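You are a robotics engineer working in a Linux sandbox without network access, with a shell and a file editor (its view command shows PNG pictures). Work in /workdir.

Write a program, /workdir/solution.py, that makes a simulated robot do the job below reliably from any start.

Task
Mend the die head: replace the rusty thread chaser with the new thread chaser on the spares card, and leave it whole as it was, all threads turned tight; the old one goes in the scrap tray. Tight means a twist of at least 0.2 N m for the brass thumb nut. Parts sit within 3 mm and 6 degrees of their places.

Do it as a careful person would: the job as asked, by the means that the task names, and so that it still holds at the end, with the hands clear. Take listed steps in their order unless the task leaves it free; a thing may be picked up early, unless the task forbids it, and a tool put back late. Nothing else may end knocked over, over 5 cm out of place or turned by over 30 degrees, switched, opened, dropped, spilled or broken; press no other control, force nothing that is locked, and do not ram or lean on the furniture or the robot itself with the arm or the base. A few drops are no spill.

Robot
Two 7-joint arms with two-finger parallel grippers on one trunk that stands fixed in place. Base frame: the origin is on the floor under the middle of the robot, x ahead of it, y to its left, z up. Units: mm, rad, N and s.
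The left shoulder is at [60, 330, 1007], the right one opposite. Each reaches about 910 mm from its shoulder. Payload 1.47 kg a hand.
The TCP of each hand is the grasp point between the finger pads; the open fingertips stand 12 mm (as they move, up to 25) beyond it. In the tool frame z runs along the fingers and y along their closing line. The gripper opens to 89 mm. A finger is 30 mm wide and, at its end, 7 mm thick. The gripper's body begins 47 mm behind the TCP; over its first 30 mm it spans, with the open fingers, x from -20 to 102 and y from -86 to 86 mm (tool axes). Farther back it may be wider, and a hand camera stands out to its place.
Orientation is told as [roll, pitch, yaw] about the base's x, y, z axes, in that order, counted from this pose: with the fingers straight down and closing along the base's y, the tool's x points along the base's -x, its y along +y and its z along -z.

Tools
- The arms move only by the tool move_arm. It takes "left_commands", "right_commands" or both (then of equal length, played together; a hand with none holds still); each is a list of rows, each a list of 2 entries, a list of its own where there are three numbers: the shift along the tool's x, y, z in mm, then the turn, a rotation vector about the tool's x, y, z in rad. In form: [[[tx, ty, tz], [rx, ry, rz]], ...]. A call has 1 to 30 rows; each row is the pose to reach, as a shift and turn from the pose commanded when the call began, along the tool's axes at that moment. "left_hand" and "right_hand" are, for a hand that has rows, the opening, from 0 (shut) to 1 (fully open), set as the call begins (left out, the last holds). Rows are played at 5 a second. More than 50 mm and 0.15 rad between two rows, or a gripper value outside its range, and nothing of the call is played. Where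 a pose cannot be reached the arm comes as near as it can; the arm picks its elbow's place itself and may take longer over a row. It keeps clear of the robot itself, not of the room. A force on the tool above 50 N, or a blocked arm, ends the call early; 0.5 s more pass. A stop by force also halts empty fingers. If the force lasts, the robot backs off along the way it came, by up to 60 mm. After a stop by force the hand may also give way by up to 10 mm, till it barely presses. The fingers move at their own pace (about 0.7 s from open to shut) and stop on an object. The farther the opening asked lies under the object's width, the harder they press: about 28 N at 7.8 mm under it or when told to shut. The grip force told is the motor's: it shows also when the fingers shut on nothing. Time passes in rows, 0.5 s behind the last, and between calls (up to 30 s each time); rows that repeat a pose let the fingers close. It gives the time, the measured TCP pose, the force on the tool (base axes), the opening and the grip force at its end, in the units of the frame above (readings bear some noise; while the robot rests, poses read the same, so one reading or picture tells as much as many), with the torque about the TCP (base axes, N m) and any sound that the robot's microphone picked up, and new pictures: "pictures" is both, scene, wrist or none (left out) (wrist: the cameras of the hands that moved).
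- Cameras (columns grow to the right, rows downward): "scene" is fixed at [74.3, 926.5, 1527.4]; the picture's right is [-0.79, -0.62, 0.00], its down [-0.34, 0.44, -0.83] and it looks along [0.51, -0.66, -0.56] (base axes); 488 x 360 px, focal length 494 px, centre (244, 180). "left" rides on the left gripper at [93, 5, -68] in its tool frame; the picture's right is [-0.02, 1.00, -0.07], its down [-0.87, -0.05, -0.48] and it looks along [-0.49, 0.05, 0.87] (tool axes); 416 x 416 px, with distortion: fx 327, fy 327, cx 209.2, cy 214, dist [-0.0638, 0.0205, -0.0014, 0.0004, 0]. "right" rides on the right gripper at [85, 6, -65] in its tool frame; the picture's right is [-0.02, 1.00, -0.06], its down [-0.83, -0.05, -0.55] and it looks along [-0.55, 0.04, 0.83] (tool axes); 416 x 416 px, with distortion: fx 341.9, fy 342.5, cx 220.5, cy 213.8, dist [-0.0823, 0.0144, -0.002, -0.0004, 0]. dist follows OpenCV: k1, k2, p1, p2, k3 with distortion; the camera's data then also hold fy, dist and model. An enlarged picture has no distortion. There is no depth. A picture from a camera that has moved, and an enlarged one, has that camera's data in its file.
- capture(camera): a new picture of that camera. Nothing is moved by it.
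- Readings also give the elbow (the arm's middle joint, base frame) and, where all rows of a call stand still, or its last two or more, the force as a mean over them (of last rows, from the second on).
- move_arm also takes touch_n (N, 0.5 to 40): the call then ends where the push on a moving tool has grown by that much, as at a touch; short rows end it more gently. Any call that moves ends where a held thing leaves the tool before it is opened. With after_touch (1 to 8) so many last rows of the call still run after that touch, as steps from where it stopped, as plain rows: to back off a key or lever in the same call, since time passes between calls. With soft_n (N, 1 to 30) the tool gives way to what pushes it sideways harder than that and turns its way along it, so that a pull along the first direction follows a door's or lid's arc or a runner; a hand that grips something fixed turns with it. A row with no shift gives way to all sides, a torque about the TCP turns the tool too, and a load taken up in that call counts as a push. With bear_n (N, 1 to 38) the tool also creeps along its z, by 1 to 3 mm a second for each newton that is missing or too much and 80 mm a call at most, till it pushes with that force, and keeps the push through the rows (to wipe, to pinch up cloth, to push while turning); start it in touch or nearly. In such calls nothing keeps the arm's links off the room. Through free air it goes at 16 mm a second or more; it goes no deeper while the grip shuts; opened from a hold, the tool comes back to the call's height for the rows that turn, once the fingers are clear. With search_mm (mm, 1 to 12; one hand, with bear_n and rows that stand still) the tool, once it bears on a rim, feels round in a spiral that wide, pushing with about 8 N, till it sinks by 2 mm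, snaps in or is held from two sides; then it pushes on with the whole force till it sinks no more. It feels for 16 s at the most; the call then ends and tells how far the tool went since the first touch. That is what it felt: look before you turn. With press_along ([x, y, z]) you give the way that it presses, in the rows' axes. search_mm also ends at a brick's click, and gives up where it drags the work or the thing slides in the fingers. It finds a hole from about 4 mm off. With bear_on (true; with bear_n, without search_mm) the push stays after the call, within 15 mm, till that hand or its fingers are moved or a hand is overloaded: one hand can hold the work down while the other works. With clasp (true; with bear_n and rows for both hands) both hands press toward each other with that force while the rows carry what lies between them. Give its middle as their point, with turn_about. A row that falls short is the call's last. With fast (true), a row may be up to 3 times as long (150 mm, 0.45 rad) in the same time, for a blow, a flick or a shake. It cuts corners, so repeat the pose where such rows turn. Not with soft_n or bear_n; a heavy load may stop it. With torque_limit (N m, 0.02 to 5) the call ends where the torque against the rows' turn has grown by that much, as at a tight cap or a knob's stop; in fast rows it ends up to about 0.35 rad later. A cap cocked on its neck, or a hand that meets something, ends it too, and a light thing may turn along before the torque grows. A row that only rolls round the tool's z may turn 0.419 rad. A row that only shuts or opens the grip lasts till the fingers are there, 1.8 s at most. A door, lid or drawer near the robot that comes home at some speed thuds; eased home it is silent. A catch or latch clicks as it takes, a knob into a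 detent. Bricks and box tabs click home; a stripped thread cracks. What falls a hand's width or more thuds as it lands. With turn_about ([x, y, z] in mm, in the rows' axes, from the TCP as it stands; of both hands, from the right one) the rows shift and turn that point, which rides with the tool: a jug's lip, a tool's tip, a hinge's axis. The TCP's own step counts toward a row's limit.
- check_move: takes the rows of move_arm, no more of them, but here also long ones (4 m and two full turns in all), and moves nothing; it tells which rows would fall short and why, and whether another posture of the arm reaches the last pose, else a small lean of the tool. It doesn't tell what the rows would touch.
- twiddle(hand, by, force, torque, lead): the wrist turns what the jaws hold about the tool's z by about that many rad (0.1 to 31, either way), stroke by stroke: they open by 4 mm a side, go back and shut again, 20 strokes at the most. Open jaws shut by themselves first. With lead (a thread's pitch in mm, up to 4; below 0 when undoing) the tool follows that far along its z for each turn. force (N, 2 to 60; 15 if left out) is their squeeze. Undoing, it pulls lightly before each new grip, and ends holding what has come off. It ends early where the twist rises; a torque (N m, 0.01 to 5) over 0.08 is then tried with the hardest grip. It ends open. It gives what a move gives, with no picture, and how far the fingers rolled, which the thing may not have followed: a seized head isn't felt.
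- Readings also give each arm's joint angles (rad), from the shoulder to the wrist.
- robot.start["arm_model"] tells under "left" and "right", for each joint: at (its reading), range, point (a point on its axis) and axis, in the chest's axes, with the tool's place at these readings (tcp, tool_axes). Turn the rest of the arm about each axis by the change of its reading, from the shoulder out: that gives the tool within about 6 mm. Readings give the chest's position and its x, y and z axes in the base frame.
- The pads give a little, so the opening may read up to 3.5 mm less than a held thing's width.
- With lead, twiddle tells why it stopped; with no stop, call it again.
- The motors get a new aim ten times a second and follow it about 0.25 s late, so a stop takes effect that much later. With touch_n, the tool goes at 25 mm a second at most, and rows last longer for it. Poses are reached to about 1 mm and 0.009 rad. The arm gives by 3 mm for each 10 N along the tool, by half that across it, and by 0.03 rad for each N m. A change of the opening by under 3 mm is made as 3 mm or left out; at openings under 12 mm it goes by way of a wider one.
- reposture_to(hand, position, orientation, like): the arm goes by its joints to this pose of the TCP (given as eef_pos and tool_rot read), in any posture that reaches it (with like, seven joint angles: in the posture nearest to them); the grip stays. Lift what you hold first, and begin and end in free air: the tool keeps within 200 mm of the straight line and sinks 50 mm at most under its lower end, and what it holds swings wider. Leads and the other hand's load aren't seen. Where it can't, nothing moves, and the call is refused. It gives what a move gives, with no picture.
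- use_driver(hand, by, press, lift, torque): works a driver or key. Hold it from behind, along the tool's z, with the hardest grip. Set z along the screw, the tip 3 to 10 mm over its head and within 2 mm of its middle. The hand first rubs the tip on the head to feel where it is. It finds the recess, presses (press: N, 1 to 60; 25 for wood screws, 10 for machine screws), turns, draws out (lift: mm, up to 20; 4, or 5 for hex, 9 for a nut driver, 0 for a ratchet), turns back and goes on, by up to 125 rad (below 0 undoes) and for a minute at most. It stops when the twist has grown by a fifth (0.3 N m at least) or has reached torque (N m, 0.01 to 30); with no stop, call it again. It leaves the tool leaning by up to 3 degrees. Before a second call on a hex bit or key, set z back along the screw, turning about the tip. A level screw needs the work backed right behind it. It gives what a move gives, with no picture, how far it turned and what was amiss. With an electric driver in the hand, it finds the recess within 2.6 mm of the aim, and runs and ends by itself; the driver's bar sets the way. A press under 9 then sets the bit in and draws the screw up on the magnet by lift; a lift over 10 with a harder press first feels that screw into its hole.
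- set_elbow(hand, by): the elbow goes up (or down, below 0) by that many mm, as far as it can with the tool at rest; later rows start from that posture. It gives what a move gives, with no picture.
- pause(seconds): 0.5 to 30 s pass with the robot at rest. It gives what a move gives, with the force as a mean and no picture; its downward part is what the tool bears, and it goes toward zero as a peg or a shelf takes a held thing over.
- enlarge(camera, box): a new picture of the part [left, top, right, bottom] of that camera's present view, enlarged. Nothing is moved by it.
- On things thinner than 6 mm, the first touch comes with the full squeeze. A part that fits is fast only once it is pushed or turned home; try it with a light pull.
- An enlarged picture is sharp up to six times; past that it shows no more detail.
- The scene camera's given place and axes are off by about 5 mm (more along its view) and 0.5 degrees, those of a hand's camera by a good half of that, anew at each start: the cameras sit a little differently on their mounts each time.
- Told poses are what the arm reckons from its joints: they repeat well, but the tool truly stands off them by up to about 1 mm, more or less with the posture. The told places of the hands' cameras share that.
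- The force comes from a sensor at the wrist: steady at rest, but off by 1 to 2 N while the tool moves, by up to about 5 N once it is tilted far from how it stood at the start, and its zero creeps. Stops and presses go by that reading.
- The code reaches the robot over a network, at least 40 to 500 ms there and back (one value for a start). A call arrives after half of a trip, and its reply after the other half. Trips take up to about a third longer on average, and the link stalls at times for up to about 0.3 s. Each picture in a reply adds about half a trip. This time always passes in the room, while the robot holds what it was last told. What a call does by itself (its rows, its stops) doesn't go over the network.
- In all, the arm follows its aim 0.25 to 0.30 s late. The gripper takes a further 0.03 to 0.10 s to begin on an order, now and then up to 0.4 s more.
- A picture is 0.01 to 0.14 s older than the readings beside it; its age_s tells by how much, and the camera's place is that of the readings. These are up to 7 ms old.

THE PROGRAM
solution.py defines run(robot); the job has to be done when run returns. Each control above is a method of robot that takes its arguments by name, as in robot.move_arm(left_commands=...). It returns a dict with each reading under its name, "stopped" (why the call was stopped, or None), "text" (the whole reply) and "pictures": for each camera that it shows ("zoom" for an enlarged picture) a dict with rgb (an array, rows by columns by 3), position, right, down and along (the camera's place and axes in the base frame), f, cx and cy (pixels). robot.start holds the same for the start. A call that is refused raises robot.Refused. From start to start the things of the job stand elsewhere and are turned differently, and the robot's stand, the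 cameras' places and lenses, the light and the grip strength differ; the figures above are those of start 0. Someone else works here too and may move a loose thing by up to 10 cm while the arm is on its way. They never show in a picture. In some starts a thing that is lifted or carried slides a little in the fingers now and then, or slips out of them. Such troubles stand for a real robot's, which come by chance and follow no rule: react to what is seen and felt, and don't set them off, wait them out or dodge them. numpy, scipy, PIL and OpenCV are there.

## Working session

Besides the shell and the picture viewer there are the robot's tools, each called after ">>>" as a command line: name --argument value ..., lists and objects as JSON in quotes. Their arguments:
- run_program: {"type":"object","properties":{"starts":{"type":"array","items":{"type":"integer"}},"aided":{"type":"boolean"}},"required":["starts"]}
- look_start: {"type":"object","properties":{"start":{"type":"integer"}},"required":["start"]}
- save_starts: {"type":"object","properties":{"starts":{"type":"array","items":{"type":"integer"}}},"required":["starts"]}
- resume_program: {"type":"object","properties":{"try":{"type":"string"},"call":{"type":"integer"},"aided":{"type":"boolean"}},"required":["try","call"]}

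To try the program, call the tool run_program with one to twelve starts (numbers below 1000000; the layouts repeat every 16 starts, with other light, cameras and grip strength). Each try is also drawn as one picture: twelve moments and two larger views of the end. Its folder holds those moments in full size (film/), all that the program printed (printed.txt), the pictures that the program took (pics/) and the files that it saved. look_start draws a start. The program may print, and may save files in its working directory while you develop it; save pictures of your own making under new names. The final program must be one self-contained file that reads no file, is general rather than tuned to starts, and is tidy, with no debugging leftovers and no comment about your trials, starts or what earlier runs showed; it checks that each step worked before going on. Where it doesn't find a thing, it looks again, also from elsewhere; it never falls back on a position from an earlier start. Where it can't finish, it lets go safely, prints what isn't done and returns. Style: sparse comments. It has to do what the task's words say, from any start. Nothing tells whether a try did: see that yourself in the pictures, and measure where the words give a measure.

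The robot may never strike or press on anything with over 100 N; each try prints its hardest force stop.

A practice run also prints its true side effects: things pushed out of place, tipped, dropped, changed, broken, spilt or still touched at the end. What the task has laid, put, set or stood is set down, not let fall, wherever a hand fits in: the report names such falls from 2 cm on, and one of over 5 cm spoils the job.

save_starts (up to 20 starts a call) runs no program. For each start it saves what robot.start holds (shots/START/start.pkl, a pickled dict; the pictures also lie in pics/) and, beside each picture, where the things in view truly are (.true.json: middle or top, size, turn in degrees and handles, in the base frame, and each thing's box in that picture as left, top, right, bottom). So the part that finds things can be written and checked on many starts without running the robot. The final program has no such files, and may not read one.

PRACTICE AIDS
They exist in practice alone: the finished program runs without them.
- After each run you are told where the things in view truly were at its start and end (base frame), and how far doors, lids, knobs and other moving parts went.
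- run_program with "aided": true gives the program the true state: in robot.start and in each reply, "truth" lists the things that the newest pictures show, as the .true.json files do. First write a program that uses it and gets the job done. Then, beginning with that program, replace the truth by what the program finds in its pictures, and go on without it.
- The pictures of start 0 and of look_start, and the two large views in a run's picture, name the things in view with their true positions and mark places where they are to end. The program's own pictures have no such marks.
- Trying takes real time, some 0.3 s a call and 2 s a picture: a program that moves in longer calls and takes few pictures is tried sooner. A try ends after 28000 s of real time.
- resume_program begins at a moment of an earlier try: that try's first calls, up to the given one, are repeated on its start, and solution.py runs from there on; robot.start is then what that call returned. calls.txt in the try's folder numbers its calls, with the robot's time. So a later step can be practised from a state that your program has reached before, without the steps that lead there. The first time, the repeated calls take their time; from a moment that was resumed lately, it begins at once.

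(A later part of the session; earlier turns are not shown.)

```bash
cd /workdir; ls; ls dev runs | head -100; wc -l dev/p*.py dev/debug.py
```

```text
__pycache__
dev
dev_v1
pics
runs
shots
solution.py
start0
dev:
base.py
build.sh
data.py
debug.py
ed.py
lib.py
look.py
mont.py
mounts.pkl
p1_arm.py
p2_shapes.py
p3_vision.py
p4_scene.py
p5_hands.py
p6_job.py
pk.py
show.py
t_ch.py
t_col.py
t_disc.py
t_find.py
t_fing.py
t_fing2.py
t_fing3.py
t_flip.py
t_geo.py
t_map.py
t_open.py

runs:
002_start0
003_start0
004_start0
005_start0
006_start0
007_start0
008_start0
010_start0
011_start0
012_start0
013_start0
014_start0
015_start0
016_start0
016_start1
016_start10
016_start11
016_start2
016_start3
016_start4
016_start5
016_start6
016_start7
016_start8
016_start9
017_start12
017_start13
017_start14
017_start15
018_start0
019_start1
019_start2
019_start3
019_start4
019_start5
019_start6
019_start7
019_start8
020_start8
021_start8
022_start2
022_start6
022_start7
022_start8
  218 dev/p1_arm.py
  282 dev/p2_shapes.py
  253 dev/p3_vision.py
  274 dev/p4_scene.py
  381 dev/p5_hands.py
  281 dev/p6_job.py
    8 dev/pk.py
   60 dev/debug.py
 1757 total
```

```bash
cd /workdir/dev; cat p1_arm.py p2_shapes.py
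```

```text
"""Mends the die head: nuts and cover off, rusty chaser out, new chaser in, cover and nuts on."""
from copy import copy
from functools import cached_property
from itertools import islice, product
from typing import NamedTuple

import cv2
import numpy as np
from scipy import ndimage
from scipy.spatial.transform import Rotation

UP = np.array([0.0, 0.0, 1.0])
FINGERS_DOWN = np.diag([-1.0, 1.0, -1.0])
STILL = [[[0, 0, 0], [0, 0, 0]]]
FULL_OPENING = 88.9
USUAL_BENCH_HEIGHT = 740.0  # only aims the first look
TRAVEL_HEIGHT = 132.0
LEANS = (0, 0.12, -0.12, 0.25, -0.25, 0.4, -0.4, -0.6)
YAWS = np.arange(12) * np.pi / 6
TIGHT = 0.2
MOUNT_DOUBT = np.array([2.5, 2.5, 3.5, 0.005, 0.005, 0.005])


class Trouble(Exception):
    """A step did not work."""


class Missing(Trouble):
    """A thing was looked for everywhere in vain."""


# ---------------------------------------------------------------- geometry

def pose(position=(0, 0, 0), rotation=np.eye(3)):
    T = np.eye(4)
    T[:3, :3], T[:3, 3] = rotation, position
    return T


def turn(x=0.0, y=0.0, z=0.0):
    return cv2.Rodrigues(np.array([x, y, z], float))[0]


def upright(x, y, z, yaw=0.0):
    return pose((x, y, z), turn(z=yaw))


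def pivot(point, rotation):
    return pose(point - rotation @ point, rotation)


def shifted(T, by):
    return pose(T[:3, 3] + by, T[:3, :3])


def apply(T, points):
    return np.asarray(points, float) @ T[:3, :3].T + T[:3, 3]


def inverse(T):
    return pose(-T[:3, :3].T @ T[:3, 3], T[:3, :3].T)


def wrap(angle):
    return (angle + np.pi) % (2 * np.pi) - np.pi


def heading(T):
    return np.arctan2(T[1, 0], T[0, 0])


def tilt_of(T):
    return np.arccos(np.clip(T[2, 2], -1, 1))


def swing_between(a, b):
    """The shortest turn from one direction to another, as a rotation vector."""
    axis = np.cross(a, b)
    return axis / max(length(axis), 1e-9) * np.arctan2(length(axis), np.dot(a, b))


def rotvec(R):
    return Rotation.from_matrix(R).as_rotvec()


def length(v):
    return np.linalg.norm(v, axis=-1)


def hand_axes(yaw, lean=0.0):
    """Fingers down, leaning about the closing line toward the camera's side."""
    return turn(z=yaw) @ turn(y=-lean) @ FINGERS_DOWN


def camera_pose(picture):
    return pose(picture["position"], np.transpose([picture[axis] for axis in ("right", "down", "along")]))


def tip_reach(opening):
    """How far the fingertips stand beyond the TCP."""
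    return np.sqrt(55.0 ** 2 - (opening / 2 - 9.0) ** 2) - 30.0


# ---------------------------------------------------------------- arms

class Arm:
    REST_POSTURE = np.array([-1.95, 0.85, 2.25, 2.32, -0.65, 1.46, -2.27])

    def __init__(self, robot, side):
        self.robot, self.side = robot, side
        self.sign = 1 if side == "left" else -1
        self.shoulder = np.array([60.0, 330.0 * self.sign, 1007.0])
        self.rest = pose((410, 340 * self.sign, 1000), hand_axes(0.3 * self.sign))
        self.reply = robot.start
        self.aim = self.pose
        self.lens = robot.start["pictures"][side]
        self.bracket = inverse(self.pose) @ camera_pose(self.lens)
        self.mount = np.zeros(6)

    def reading(self, name):
        return np.array(self.reply[f"{self.side}_{name}"], float)

    @property
    def pose(self):
        R = Rotation.from_euler("xyz", self.reading("tool_rot")).as_matrix()
        return pose(self.reading("eef_pos"), R @ FINGERS_DOWN)

    @property
    def opening(self):
        return float(self.reading("width"))

    def split(self, T):
        """The tool's tilt and its yaw, counted so that the wrist never has to pass its stop."""
        tilt = swing_between(-UP, T[:3, 2])
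        yaw = heading(turn(*tilt).T @ T[:3, :3] @ FINGERS_DOWN)
        return tilt, self.sign * ((self.sign * yaw + 1.25) % (2 * np.pi) - 1.25)

    def spare_reach(self, T, rolled=True):
        """Millimetres of arm left at this pose; below zero it is out of reach."""
        hub = T[:3, 3] - 247 * T[:3, 2]
        home = T[:3, :3].T @ (self.shoulder - hub)
        roll = (self.sign * np.arctan2(home[1], home[0]) + 0.2) % (2 * np.pi) - 0.2
        if roll > 4.6 and rolled:
            return -100.0
        link = self.sign * max(roll, 0.15)
        wrist = hub + T[:3, :3] @ [76 * np.cos(link), 76 * np.sin(link), 0]
        return 641 - length(wrist - self.shoulder)

    def line(self, start, end, step=40.0):
        (tilt0, yaw0), (tilt1, yaw1) = self.split(start), self.split(end)
        shift = end[:3, 3] - start[:3, 3]
        swing = np.hypot(length(tilt1 - tilt0), yaw1 - yaw0)
        count = int(np.ceil(max(length(shift) / step, swing / 0.12, 1)))
        return [pose(start[:3, 3] + k * shift, turn(*(tilt0 + k * (tilt1 - tilt0))) @ hand_axes(yaw0 + k * (yaw1 - yaw0)))
                for k in np.arange(1, count + 1) / count]

    def play(self, rows, opening=None, **options):
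        """One call of move_arm; gives the reason if it ended early."""
        options[self.side + "_commands"] = rows
        if opening is not None:
            options[self.side + "_hand"] = float(np.clip(opening / FULL_OPENING, 0, 1))
        self.reply = self.robot.move_arm(**options)
        self.aim = self.aim @ pose(rows[-1][0], turn(*rows[-1][1]))
        off = inverse(self.aim) @ self.pose
        if self.reply["stopped"] or "bear_n" in options or length(off[:3, 3]) > 6 or length(rotvec(off[:3, :3])) > 0.04:
            self.aim = self.pose
        return self.reply["stopped"]

    def follow(self, path, opening=None, **options):
        for first in range(0, len(path), 30):
            steps = [inverse(self.aim) @ T for T in path[first:first + 30]]
            stop = self.play([[T[:3, 3].tolist(), rotvec(T[:3, :3]).tolist()] for T in steps], opening, **options)
            if stop:
                return stop
        return None

    def go(self, T, step=40.0, opening=None, **options):
        return self.follow(self.line(self.aim, T, step) + [T], opening, **options)

    def shift(self, by, step=40.0, **options):
        return self.go(shifted(self.aim, by), step, **options)

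    def grip(self, opening):
        self.play(STILL, opening)

    def settle(self, T, tolerance=0.4):
        """Goes to a pose close by and takes out what error remains."""
        stop = self.follow(self.line(self.aim, T) + [T] * 3, touch_n=6)
        for _ in range(3):
            error = inverse(self.pose) @ T
            if stop or (length(error[:3, 3]) < tolerance and length(rotvec(error[:3, :3])) < 0.02 * tolerance):
                break
            stop = self.follow([self.aim @ pose(0.6 * error[:3, 3], turn(*0.6 * rotvec(error[:3, :3])))] * 3, touch_n=6)
        if not stop:
            self.aim = T
        return stop

    def touch_down(self, expected, beyond=4.0):
        """Sinks until the tool meets something, gently over the last part of the expected way."""
        fast = max(expected - 4, 0)
        depths = np.r_[np.linspace(0, fast, int(fast / 5) + 2)[1:], np.arange(fast + 1, expected + beyond + 1)]
        return self.follow([shifted(self.aim, -depth * UP) for depth in depths], touch_n=3.5)

    def lift_elbow(self):
        """Keeps the elbow from sagging inward."""
        joints = self.reading("joint angles")
        if joints[1] > 0 and joints[2] < -0.5:
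            self.reply = self.robot.set_elbow(hand=self.side, by=200)

    def unwind(self):
        """Goes to the rest pose, in a posture that leaves all joints room for the work over the bench."""
        if abs(self.reading("joint angles") - self.REST_POSTURE).max() > 0.25:
            try:
                self.reply = self.robot.reposture_to(hand=self.side, position=self.rest[:3, 3].tolist(),
                                                     orientation=[0, 0, 0.3 * self.sign], like=self.REST_POSTURE.tolist())
                self.aim = self.pose
            except self.robot.Refused:
                self.go(self.rest)


# ---------------------------------------------------------------- shapes

def circle(radius, x=0.0, y=0.0):
    angles = np.linspace(0, 2 * np.pi, int(np.clip(3 * radius, 16, 72)), endpoint=False)
    return np.c_[x + radius * np.cos(angles), y + radius * np.sin(angles)]


def rectangle(x0, x1, y0, y1):
    return np.array([[x0, y0], [x1, y0], [x1, y1], [x0, y1]], float)


def level(outline, z):
    return np.c_[outline, np.full(len(outline), float(z))]


def pieces(lines, step=1.5):
    """Cuts straight lines into short pieces, as an array of their two ends."""
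    cut = [np.zeros((0, 2, 3))]
    for a, b in lines:
        points = np.linspace(a, b, max(int(length(np.subtract(b, a)) / step), 1) + 1)
        cut.append(np.stack([points[:-1], points[1:]], 1))
    return np.concatenate(cut)


def loop(outline, z):
    corners = level(outline, z)
    return pieces(zip(corners, np.roll(corners, -1, 0)))


class Prism:
    """A convex solid: a counter-clockwise outline between two heights."""

    def __init__(self, outline, low, high):
        self.outline, self.low, self.high = outline, low, high
        sides = np.roll(outline, -1, 0) - outline
        normals = level(sides[:, ::-1] * [1, -1] / length(sides)[:, None], 0)
        self.normals = np.r_[normals, [UP, -UP]]
        self.offsets = np.r_[(normals[:, :2] * outline).sum(1), high, -low]
        self.corners = np.r_[level(outline, low), level(outline, high)]

    def beyond(self, points):
        return points @ self.normals.T - self.offsets

    def gap(self, points):
        return self.beyond(points).max(-1)

    def hides(self, points, eye, slack=-0.15):
        start, end = self.beyond(points) - slack, self.beyond(eye) - slack
        crossing = start / np.where(start == end, 1e-9, start - end)
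        enter = np.where(start >= end, crossing, 0).max(-1)
        leave = np.where(start < end, crossing, 1).min(-1)
        return enter < leave

    @cached_property
    def rims(self):
        return np.r_[loop(self.outline, self.low), loop(self.outline, self.high)]

    def edges(self, eye):
        facing = self.beyond(eye)[:-2] > 0
        sharp = (facing != np.roll(facing, 1)) | (len(self.outline) == 4)
        return np.r_[self.rims, pieces(([*p, self.low], [*p, self.high]) for p in self.outline[sharp])]


class Thing:
    """Solids and further edges at a pose; sizes are nominal and multiplied by scale."""

    def __init__(self, name, solids, marks=(), place=None):
        self.name, self.solids, self.marks, self.pose, self.scale = name, solids, list(marks), place, 1.0
        self.corners = np.concatenate([solid.corners for solid in solids])
        self.centre, self.size = (self.corners.min(0) + self.corners.max(0)) / 2, np.ptp(self.corners, axis=0)

    def at(self, place):
        twin = copy(self)
        twin.pose = place
        return twin

    def around(self, middle, rotation):
        return self.at(pose(middle - rotation @ self.centre * self.scale, rotation))

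    @property
    def position(self):
        return self.pose[:3, 3]

    @property
    def axes(self):
        return self.pose[:3, :3]

    @property
    def middle(self):
        return self.world(self.centre)

    @property
    def heights(self):
        return self.world(self.corners)[:, 2]

    def world(self, points):
        return apply(self.pose, np.asarray(points, float) * self.scale)

    def local(self, points):
        return apply(inverse(self.pose), points) / self.scale

    def gap(self, points):
        points = self.local(points)
        return np.min([solid.gap(points) for solid in self.solids], 0) * self.scale

    def hides(self, points, eye, slack=-0.15):
        points, eye = self.local(points), self.local(eye)
        return np.any([solid.hides(points, eye, slack) for solid in self.solids], 0)

    def edges(self, eye):
        eye = self.local(eye)
        return self.world(np.concatenate([solid.edges(eye) for solid in self.solids] + self.marks))


class Fingers(Thing):
    # Outline of one finger as its camera sees it; y counts from the pad, z from the tip.
    OUTLINE = np.array([[[15.65, 6.93, -4], [15.65, 6.93, -12]], [[15.1, 2.5, -1.97], [15.1, 6.5, -1.97]],
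                        [[6.15, 10, -10.1], [6.15, 13, -10.1]], [[7.6, 13.92, -16], [7.6, 13.92, -30]],
                        [[-10, 0.1, -1.3], [10, 0.1, -1.3]], [[-14.95, 0.1, -5], [-14.95, 0.1, -25]]])

    def __init__(self, tool, opening):
        pad, tip = opening / 2, tip_reach(opening)
        blocks = [(15, 0, 7, tip - 43, tip), (8, 7, 13.5, tip - 50, tip - 9), (11, 2, 22, tip - 60, tip - 38),
                  (11, 10, 60 - pad / 2, tip - 80, tip - 48)]
        solids = [Prism(rectangle(-x, x, *sorted([side * (pad + y0), side * (pad + y1)])), z0, z1)
                  for x, y0, y1, z0, z1 in blocks for side in (-1, 1)]
        outline = pieces(self.OUTLINE + [0, pad, tip], 1.0)
        super().__init__("fingers", solids, [outline, outline * [1, -1, 1]], tool)

    def edges(self, eye):
        return self.world(np.concatenate(self.marks))


def frame_points(low, high, step):
    """Points along the twelve edges of a box."""
    corners = np.array(list(product(*zip(low, high))), float)
    lines = [(a, b) for a, b in product(corners, corners) if np.sum(a != b) == 1 and np.sum(b - a) > 0]
    return np.unique(pieces(lines, step).reshape(-1, 3), axis=0)


FINGER_POINTS = np.r_[frame_points((-14, 0, -40), (14, 7, -1), 5), frame_points((-7, 7, -45), (7, 14, -10), 6)]
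PALM_POINTS = np.r_[frame_points((-20, -80, -80), (20, 80, -45), 20), frame_points((0, -35, -100), (115, 35, -45), 20),
                    frame_points((-65, -50, -250), (50, 50, -100), 30), level(circle(115), -260)[::3]]


def finger_points(opening):
    finger = FINGER_POINTS + [0, opening / 2, tip_reach(opening)]
    return np.r_[finger, finger * [1, -1, 1]]


def hand_points(opening):
    return np.r_[finger_points(opening), PALM_POINTS]


# Nominal sizes of the die head's parts in mm; their common scale is measured.
STUD_OFFSET, STUD_TOP, BODY_TOP = 39.1, 61.1, 37.75
POCKET_OFFSET, POCKET_FLOOR = 28.4, 25.7
CHASER_WIDTH, CHASER_HEIGHT = 11.6, 21.5
COVER_RADIUS, COVER_THICKNESS, BOSS_RADIUS, BOSS_TOP = 48.8, 5.8, 19.55, 17.7
NUT_RADIUS, NUT_HEIGHT, PITCH = 13.5, 23.6, 1.25
TRAY_FLOOR = 4.0
COVER_SEAT = POCKET_FLOOR + CHASER_HEIGHT
NUT_SEAT = COVER_SEAT + COVER_THICKNESS


def make_body():
    solids = [Prism(rectangle(-54.8, 54.8, -54.8, 54.8), 0, 12.9), Prism(circle(48.8), 12.9, 37)]
    marks = [loop(circle(4.5, x, y), 12.9) for x in (-45.1, 45.1) for y in (-45.1, 45.1)]
    marks += [loop(circle(48), BODY_TOP), loop(circle(10.65), BODY_TOP)]
    for x in (-STUD_OFFSET, STUD_OFFSET):
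        solids.append(Prism(circle(3.8, x), BODY_TOP, STUD_TOP - 1))
        marks.append(loop(circle(3, x), STUD_TOP))
    return Thing("die head", solids, marks)


def make_tray(x, y, place):
    walls = [rectangle(-x, 5 - x, -y, y), rectangle(x - 5, x, -y, y), rectangle(-x, x, -y, 5 - y), rectangle(-x, x, y - 5, y)]
    return Thing("scrap tray", [Prism(rectangle(-x, x, -y, y), 0, TRAY_FLOOR)] + [Prism(wall, 0, 26) for wall in walls], place=place)


class Grasp(NamedTuple):
    tool: np.ndarray  # in the part's frame
    width: float
    opening: float
    stance: np.ndarray  # in which the part can be set down from it


class Part(Thing):
    """A thing to be handled.

    pinches: where it can be gripped, as (frame, width), with the frame's y as the closing line.
    nip: how far above its foot the fingertips stay in the first, usual pinch.
    stances: the rotations in which it can rest, from upright to upside down.
    likenesses: the turns after which it looks much the same."""

    def __init__(self, name, colour, solids, marks=(), *, pinches, nip, play, stances, likenesses):
        super().__init__(name, solids, marks)
        self.colour, self.pinches, self.nip, self.play, self.stances, self.likenesses = colour, pinches, nip, play, stances, likenesses
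        self.radius = length(self.corners[:, :2]).max()
        self.is_round = len(solids[0].outline) > 4

    @property
    def stance(self):
        """The stance nearest to the present pose."""
        if self.is_round:
            return min(self.stances, key=lambda stance: abs(tilt_of(stance) - tilt_of(self.pose)))
        return max(self.stances, key=lambda stance: stance[2] @ self.axes[2])

    @property
    def askew(self):
        """The turn that would bring the part to rest in that stance."""
        if self.is_round:
            swing = swing_between(UP, self.axes[:, 2])
            return swing * (tilt_of(self.stance) / max(length(swing), 1e-9) - 1)
        return swing_between(self.axes @ self.stance[2], UP)

    def resting(self, spot, rotation):
        twin = self.around(spot, rotation)
        return shifted(twin.pose, UP * (spot[2] - twin.heights.min()))

    def placements(self, spot, stance):
        return [self.resting(spot, turn(z=heading(self.pose) + yaw) @ stance) for yaw in YAWS]

    def grasp(self, yaw, lean):
        """The usual grasp, from above."""
        axes, width = hand_axes(yaw, lean), self.pinches[0][1] * self.scale
        corner = np.array([11 * np.sign(lean), 0, tip_reach(width) - 4])
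        ahead = corner[0] * max(1 - abs(lean) / 0.7, 0)
        tool = pose(turn(z=yaw) @ [-ahead, 0, self.nip * self.scale + 4] - axes @ corner, axes)
        return Grasp(tool, width, width + self.play, self.stances[0])

    def usual_grasps(self, leans=LEANS):
        yaws = YAWS if self.is_round else YAWS[::6]
        return [self.grasp(yaw, lean) for yaw in yaws for lean in leans] if tilt_of(self.pose) < 0.6 else []

    def grasps(self, stance):
        """The grasps that lift the part as it lies and can set it down in this stance."""
        grasps = self.usual_grasps() if stance is self.stances[0] else []
        if tilt_of(self.pose) < 0.1:
            return grasps
        ups = np.array([self.axes[2], stance[2]])
        floors = self.scale * (self.corners @ ups.T).min(0)
        across, deep = np.mgrid[-13:14, 1:8].reshape(2, -1)
        for (frame, width), angle, flip in product(self.pinches, np.arange(0, 6.28, np.pi / 32), (0, np.pi)):
            axes, width, point = frame[:3, :3] @ turn(y=angle) @ turn(z=flip), width * self.scale, frame[:3, 3] * self.scale
            rise = (ups @ axes).T
            if rise[2].max() > -0.35 or abs(rise[1]).max() > 0.6:
                continue
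            lowest = np.minimum((finger_points(width) @ rise).min(0) - 2, (PALM_POINTS @ rise).min(0) - 9)
            on_pad = np.c_[across, 0 * deep, tip_reach(width) - deep]
            fits = np.all(ups @ point - on_pad @ rise + lowest > floors, 1)
            if fits.any():
                cover = np.minimum(deep, 15 - abs(across)) + 0.1 * deep - 0.05 * abs(across)
                grasps.append(Grasp(pose(point - axes @ on_pad[fits][cover[fits].argmax()], axes), width, width + 8, stance))
        return grasps


def make_cover():
    solids = [Prism(circle(COVER_RADIUS), 0, COVER_THICKNESS), Prism(circle(BOSS_RADIUS), COVER_THICKNESS, BOSS_TOP)]
    marks = [loop(circle(12.1), BOSS_TOP)] + [loop(circle(4.8, x), COVER_THICKNESS) for x in (-STUD_OFFSET, STUD_OFFSET)]
    return Part("cover", "blue", solids, marks, pinches=[(pose((0, 0, 12)), 2 * BOSS_RADIUS)], nip=7.8, play=11,
                stances=[turn()], likenesses=[upright(0, 0, 0, yaw) for yaw in np.arange(1, 18) * np.pi / 18])


def make_nut():
    solids = [Prism(circle(7.8), 0, 13.7), Prism(circle(NUT_RADIUS), 13.7, NUT_HEIGHT)]
    pinches = [(pose((0, 0, 18.6)), 2 * NUT_RADIUS), (pose((0, 0, NUT_HEIGHT / 2), turn(x=np.pi / 2)), NUT_HEIGHT)]
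    return Part("thumb nut", "brass", solids, pinches=pinches, nip=14.8, play=9,
                stances=[turn(y=tilt) for tilt in (0, 1.18, np.pi / 2, np.pi)],
                likenesses=[pivot((0, 0, z), turn(y=np.pi)) for z in (NUT_HEIGHT / 2, 18.6)])


def make_chaser(name):
    """The toothed nose points along -x."""
    solids = [Prism(rectangle(-14.4, 14.4, -5.52, 5.52), 0, 21.4), Prism(rectangle(-19.35, -14.1, -5.35, 5.35), 12.7, 21.2)]
    pinches = [(pose((0, 0, 15)), CHASER_WIDTH), (pose((-2.5, 0, 17), turn(z=np.pi / 2)), 34.2),
               (pose((0, 0, CHASER_HEIGHT / 2), turn(x=np.pi / 2)), CHASER_HEIGHT)]
    return Part(name, "steel", solids, pinches=pinches, nip=13.3, play=5,
                stances=[turn(), turn(y=np.pi / 2), turn(x=np.pi / 2), turn(x=-np.pi / 2), turn(x=np.pi)],
                likenesses=[pivot((x, 0, 10.7), turn(*np.pi * axis)) for x in (0, -2.5) for axis in np.eye(3)])
```

```bash
cd /workdir/dev; cat p3_vision.py
```

```text
# ---------------------------------------------------------------- vision

def sample(image, pixels, outside=None):
    """The image's values at these pixel positions."""
    flat = pixels.reshape(len(pixels), -1, 2).astype(np.float32)
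    border = cv2.BORDER_REPLICATE if outside is None else cv2.BORDER_CONSTANT
    values = cv2.remap(image, flat, None, cv2.INTER_LINEAR, borderMode=border, borderValue=outside or 0)
    return values.reshape(pixels.shape[:-1] + image.shape[2:])


class View:
    """An undistorted picture from a hand's camera."""

    def __init__(self, picture, arm, bench, load=None):
        self.arm, self.bench, self.load, self.told = arm, bench, load, camera_pose(picture)
        self.tool = self.told @ inverse(arm.bracket)
        self.fingers = Fingers(self.tool, arm.opening)
        self.f, self.centre = picture["f"], np.array([picture["cx"], picture["cy"]]) - 0.5
        self.rgb = np.asarray(picture["rgb"], np.float32)
        self.size = np.array(self.rgb.shape[1::-1])

    @property
    def camera(self):
        axes, (shift, swing) = self.tool[:3, :3], self.arm.mount.reshape(2, 3)
        return pose(self.told[:3, 3] + axes @ shift, turn(*axes @ swing) @ self.told[:3, :3])

    @property
    def eye(self):
        return self.camera[:3, 3]

    def project(self, points):
        p = apply(inverse(self.camera), points)
        return self.f * p[..., :2] / np.maximum(p[..., 2:], 1.0) + self.centre

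    def shows(self, pixels, margin=3):
        return np.all((pixels > margin) & (pixels < self.size - 1 - margin), -1)

    @cached_property
    def clear(self):
        """One where neither the hand nor its load is in the way."""
        mask = np.ones(self.rgb.shape[:2], np.float32)
        for thing in filter(None, (self.fingers, self.load)):
            for solid in thing.solids:
                corners = self.project(thing.world(solid.corners))
                cv2.fillConvexPoly(mask, cv2.convexHull(np.rint(corners).astype(np.int32)), 0)
        return cv2.erode(mask, np.ones((7, 7)))

    @cached_property
    def tint(self):
        """Per pixel: redness, blueness and brightness as logarithms relative to the bench top, and the brightness's slope."""
        red, green, blue = np.moveaxis(np.log(cv2.GaussianBlur(self.rgb, (0, 0), 1.2) + 8), -1, 0)
        tint = np.dstack([red - green, blue - green, green, np.hypot(*np.gradient(green))])
        values, seen = self.read(tint, self.bench)
        values = values[seen & (values[..., 3] < 0.02)]
        if len(values) < 30:
            values = tint[::16, ::16].reshape(-1, 4)
        alike = length(values[:, None, :2] - values[::5, :2]) < 0.04
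        tint[..., :3] -= np.median(values[alike[:, alike.sum(0).argmax()], :3], 0)
        return tint

    @cached_property
    def bare(self):
        """Where the picture looks like bare bench top."""
        return (length(self.tint[..., :2]) < 0.1) & (self.tint[..., 2] > -0.9) & (self.tint[..., 3] < 0.025)

    def looks(self, colour):
        red, blue = self.tint[..., 0], self.tint[..., 1]
        return {"blue": blue - red > 0.26, "brass": (blue < -0.14) & (red < 0.27), "red": (red > 0.45) & (red + blue > -0.1),
                "rust": (red > 0.27) & (blue < -0.45), "steel": (abs(red + 0.07) < 0.15) & (abs(blue - 0.1) < 0.17)}[colour]

    def read(self, image, points):
        """The image's values at these points of the room, and which of them are in view."""
        pixels = self.project(points)
        return sample(image, pixels), sample(self.clear, pixels, outside=0) > 0.5

    def edge_field(self, lattice):
        """Direction (as a doubled angle) and clarity of the picture's edges on a grid of pixels."""
        image = sample(cv2.GaussianBlur(self.rgb, (0, 0), max(0.6 * lattice.cell, 0.5)), lattice.points)
        gx, gy = np.gradient(image, axis=(0, 1))
        doubled = ((gx + 1j * gy) ** 2).sum(-1)
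        return sample(self.clear, lattice.points, outside=0) * doubled / (abs(doubled) + (0.05 * (image.mean(-1) + 30)) ** 2)

    def match(self, thing, field, cell):
        """How well the thing's edges agree with an edge field, with its middle at each of the field's cells."""
        eye = self.eye
        ends = thing.edges(eye)
        ends = self.project(ends[~thing.hides(ends.mean(1), eye)]) - self.project(thing.middle)
        along = (ends[:, 1] - ends[:, 0]) @ [1, 1j] + 1e-9
        patch = Grid((0, 0), abs(ends).max((0, 1)), cell)
        kernel = np.zeros(patch.points.shape[:2], complex)
        np.add.at(kernel, patch.index(ends.mean(1)), -along ** 2 / abs(along) / abs(along).sum())
        return sum(cv2.filter2D(np.float32(part(field)), -1, np.float32(part(kernel))) for part in (np.real, np.imag))

    def measure(self, thing, screens, reach):
        """Per visible piece of the thing's edges: its place, its normal, the way in mm to the edge seen, that edge's strength."""
        eye = self.eye
        ends = thing.edges(eye)
        middle = ends.mean(1)
        visible = self.shows(self.project(middle))
        for screen in screens:
            visible &= ~screen.hides(middle, eye)
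        ends, middle = ends[visible], middle[visible]
        if not len(ends):
            return middle, middle, np.zeros(0), np.zeros(0)
        normal = np.cross(middle - eye, ends[:, 1] - ends[:, 0])
        normal /= length(normal)[:, None]
        pixel = np.median(length(middle - eye)) / self.f
        step = max(pixel / 2, 0.1)
        offsets = step * np.arange(-int(reach / step) - 4, int(reach / step) + 5)
        along = middle[:, None] + np.array([-0.35, 0, 0.35])[:, None] * (ends[:, 1] - ends[:, 0])[:, None]
        points = along[:, :, None] + offsets[:, None] * normal[:, None, None]
        profile = sample(self.rgb, self.project(points)).mean(1)
        slope = length(ndimage.gaussian_filter1d(profile, 1.2, axis=1, order=1, mode="nearest"))
        strength = slope / (slope + 0.025 * (profile.mean(-1) + 30))
        peaks = (slope[:, 1:-1] >= slope[:, :-2]) & (slope[:, 1:-1] > slope[:, 2:])
        merit = peaks * strength[:, 1:-1] * np.exp(-0.5 * (offsets[1:-1] / reach) ** 2)
        row, best = np.arange(len(slope)), merit.argmax(1) + 1
        before, top, after = slope[row, best - 1], slope[row, best], slope[row, best + 1]
        way = offsets[best] + step * np.clip(0.5 * (after - before) / np.maximum(2 * top - before - after, 1e-6), -1, 1)
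        return middle, normal, way, strength[row, best] * peaks.any(1)


def fit(views, spreads, screens=(), reach=3.0, calibrate=False, frame=np.eye(3)):
    """Moves things onto the edges seen. spreads: per thing the doubt along and about the frame's axes, and in its scale.

    With calibrate, the camera's mount is fitted too, and the fingers serve as a known thing."""
    things, arm = list(spreads), views[0].arm
    doubt = np.concatenate([spreads[thing] for thing in things] + [MOUNT_DOUBT * calibrate])
    moved = np.r_[np.zeros(7 * len(things)), arm.mount * calibrate]
    for width in np.geomspace(reach, 0.6, 7):
        rows, ways, weights = [], [], []
        for view in views:
            for index, thing in enumerate(things + [view.fingers] * calibrate):
                hiding = [*things, *screens, view.fingers] if thing in things else []
                middle, normal, way, strength = view.measure(thing, hiding, width)
                row = np.zeros((len(way), len(doubt)))
                if thing in things:
                    arms = middle - thing.position
                    row[:, 7 * index:7 * index + 7] = np.c_[normal @ frame, np.cross(arms, normal) @ frame, (arms * normal).sum(1)]
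                axes = view.tool[:3, :3]
                row[:, -6:] = -np.c_[normal @ axes, np.cross(middle - view.eye, normal) @ axes]
                rows.append(row * doubt), ways.append(way), weights.append(strength ** 2)
        rows, ways, weights = np.concatenate(rows), np.concatenate(ways), np.concatenate(weights)
        step = np.zeros(len(doubt))
        for _ in range(4):
            trusted = rows.T * weights / (1 + (2.5 * (ways - rows @ step) / width) ** 2) ** 2 / 0.3 ** 2
            step = np.linalg.solve(trusted @ rows + np.eye(len(doubt)), trusted @ ways - moved / np.maximum(doubt, 1e-9))
        step *= doubt
        moved += step
        arm.mount = arm.mount + step[-6:]
        for thing, change in zip(things, step[:-6].reshape(-1, 7)):
            thing.pose = pose(thing.position + frame @ change[:3], turn(*frame @ change[3:6]) @ thing.axes)
            thing.scale *= 1 + change[6]


def support(thing, views, screens=()):
    """How well the pictures bear out the thing's edges, from 0 to 1."""
    marks = []
    for view in views:
        _, _, way, strength = view.measure(thing, [thing, *screens, view.fingers], 1.0)
        tolerance = max(0.5, length(thing.position - view.eye) / view.f)
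        marks += list(np.clip(2.5 * strength - 0.5, 0, 1) * np.exp(-0.5 * (way / tolerance) ** 2))
    return sum(marks) / max(len(marks), 25)


class Grid:
    """A level patch of the room, or a patch of a picture, cut into square cells."""

    def __init__(self, centre, half, cell):
        self.cell, counts = cell, np.ceil(np.broadcast_to(half, 2) / cell)
        self.origin = np.asarray(centre)[:2] - counts * cell
        self.points = self.origin + cell * np.moveaxis(np.indices((2 * counts + 1).astype(int)), 0, -1)

    def at(self, z):
        return np.dstack([self.points, np.full(self.points.shape[:2], z)])

    def stacked(self, heights):
        return np.concatenate([self.at(z).reshape(-1, 3) for z in heights])

    def hull(self, points):
        cells = np.int32(np.transpose(self.index(points)[::-1]))
        return cv2.fillConvexPoly(np.zeros(self.points.shape[:2], np.uint8), cv2.convexHull(np.ascontiguousarray(cells)), 1) > 0

    def depth(self, region):
        """For each cell, how far it lies inside the region."""
        return ndimage.distance_transform_edt(np.pad(region, 1))[1:-1, 1:-1] * self.cell

    def index(self, points):
        cells = np.rint((np.asarray(points)[..., :2] - self.origin) / self.cell).astype(int)
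        return tuple(np.moveaxis(np.clip(cells, 0, np.array(self.points.shape[:2]) - 1), -1, 0))


def sightings(thing, views, rotations, places, screens=(), colour=None, cell=1.4):
    """For each rotation the thing at the best of these places for its middle, as (score, thing), the best first."""
    centre, sources, base = places.mean(0), [], 0.0
    screens = [screen for screen in screens if screen.gap(places[::97]).min() < 50]
    for view in views:
        pixels, step = view.project(places), cell * view.f / length(centre - view.eye)
        seen = view.shows(pixels)
        seen[seen] = view.clear[tuple(pixels[seen, ::-1].astype(int).T)] > 0.5
        for screen in screens:
            seen[seen] = ~screen.hides(places[seen], view.eye, -2)
        if seen.any():
            low, high = pixels[seen].min(0), pixels[seen].max(0)
            lattice = Grid((low + high) / 2, (high - low + length(thing.size) * step / cell) / 2, step)
            cells = np.ravel_multi_index(lattice.index(pixels), lattice.points.shape[:2])
            sources.append((view, view.edge_field(lattice), step, cells, np.float32(seen)))
            if colour:
                share = cv2.GaussianBlur(sample(np.float32(view.looks(colour)), lattice.points), (0, 0), 0.15 * thing.size.max() / cell)
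                base = base + 0.3 * seen * share.take(cells)
    count, found = np.maximum(sum(source[-1] for source in sources), 1.7), []
    for rotation in rotations if sources else ():
        twin = thing.around(centre, rotation)
        score = (base + sum(seen * view.match(twin, field, step).take(cells) for view, field, step, cells, seen in sources)) / count
        found.append((score.max(), thing.around(places[score.argmax()], rotation)))
    return sorted(found, key=lambda item: -item[0])


def distinct(parts, distance, angle=np.pi):
    """Leaves out parts that, but for their likenesses, lie as an earlier one does."""
    kept = []
    for part in parts:
        near = [np.diag(part.axes.T @ other.axes) for other in kept if length(part.middle - other.middle) < distance]
        if not any((agree[2] if part.is_round else abs(agree).min()) >= np.cos(angle) - 1e-9 for agree in near):
            kept.append(part)
            yield part


def tumbled(part):
    """Rotations that cover, but for its likenesses, all ways in which the part may have fallen."""
    steepest = 0.8 if len(part.stances) == 1 else np.pi if part.is_round else np.pi / 2
    for tilt in np.arange(0, steepest + 0.01, np.pi / 12):
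        for bearing in np.linspace(0, 2 * np.pi, max(int(24 * np.sin(tilt)), 1), endpoint=False):
            for spin in [0] if part.is_round else YAWS / 2:
                yield turn(z=bearing) @ turn(y=tilt) @ turn(z=spin)


def blend(views, images, points):
    """The mean of the views' images at these points; zero where none shows them."""
    values, seen = zip(*[view.read(np.float32(image), points) for view, image in zip(views, images)])
    return np.sum(np.multiply(values, seen), 0) / np.maximum(np.sum(seen, 0), 1)


def disc_mean(values, grid, radius, hole=0.0):
    distance = length(Grid((0, 0), radius, grid.cell).points)
    kernel = np.float32((distance <= radius) & (distance >= hole))
    return cv2.filter2D(np.float32(values), -1, kernel / kernel.sum())


def colour_map(views, colour, grid, z):
    return blend(views, [view.looks(colour) for view in views], grid.at(z))
```

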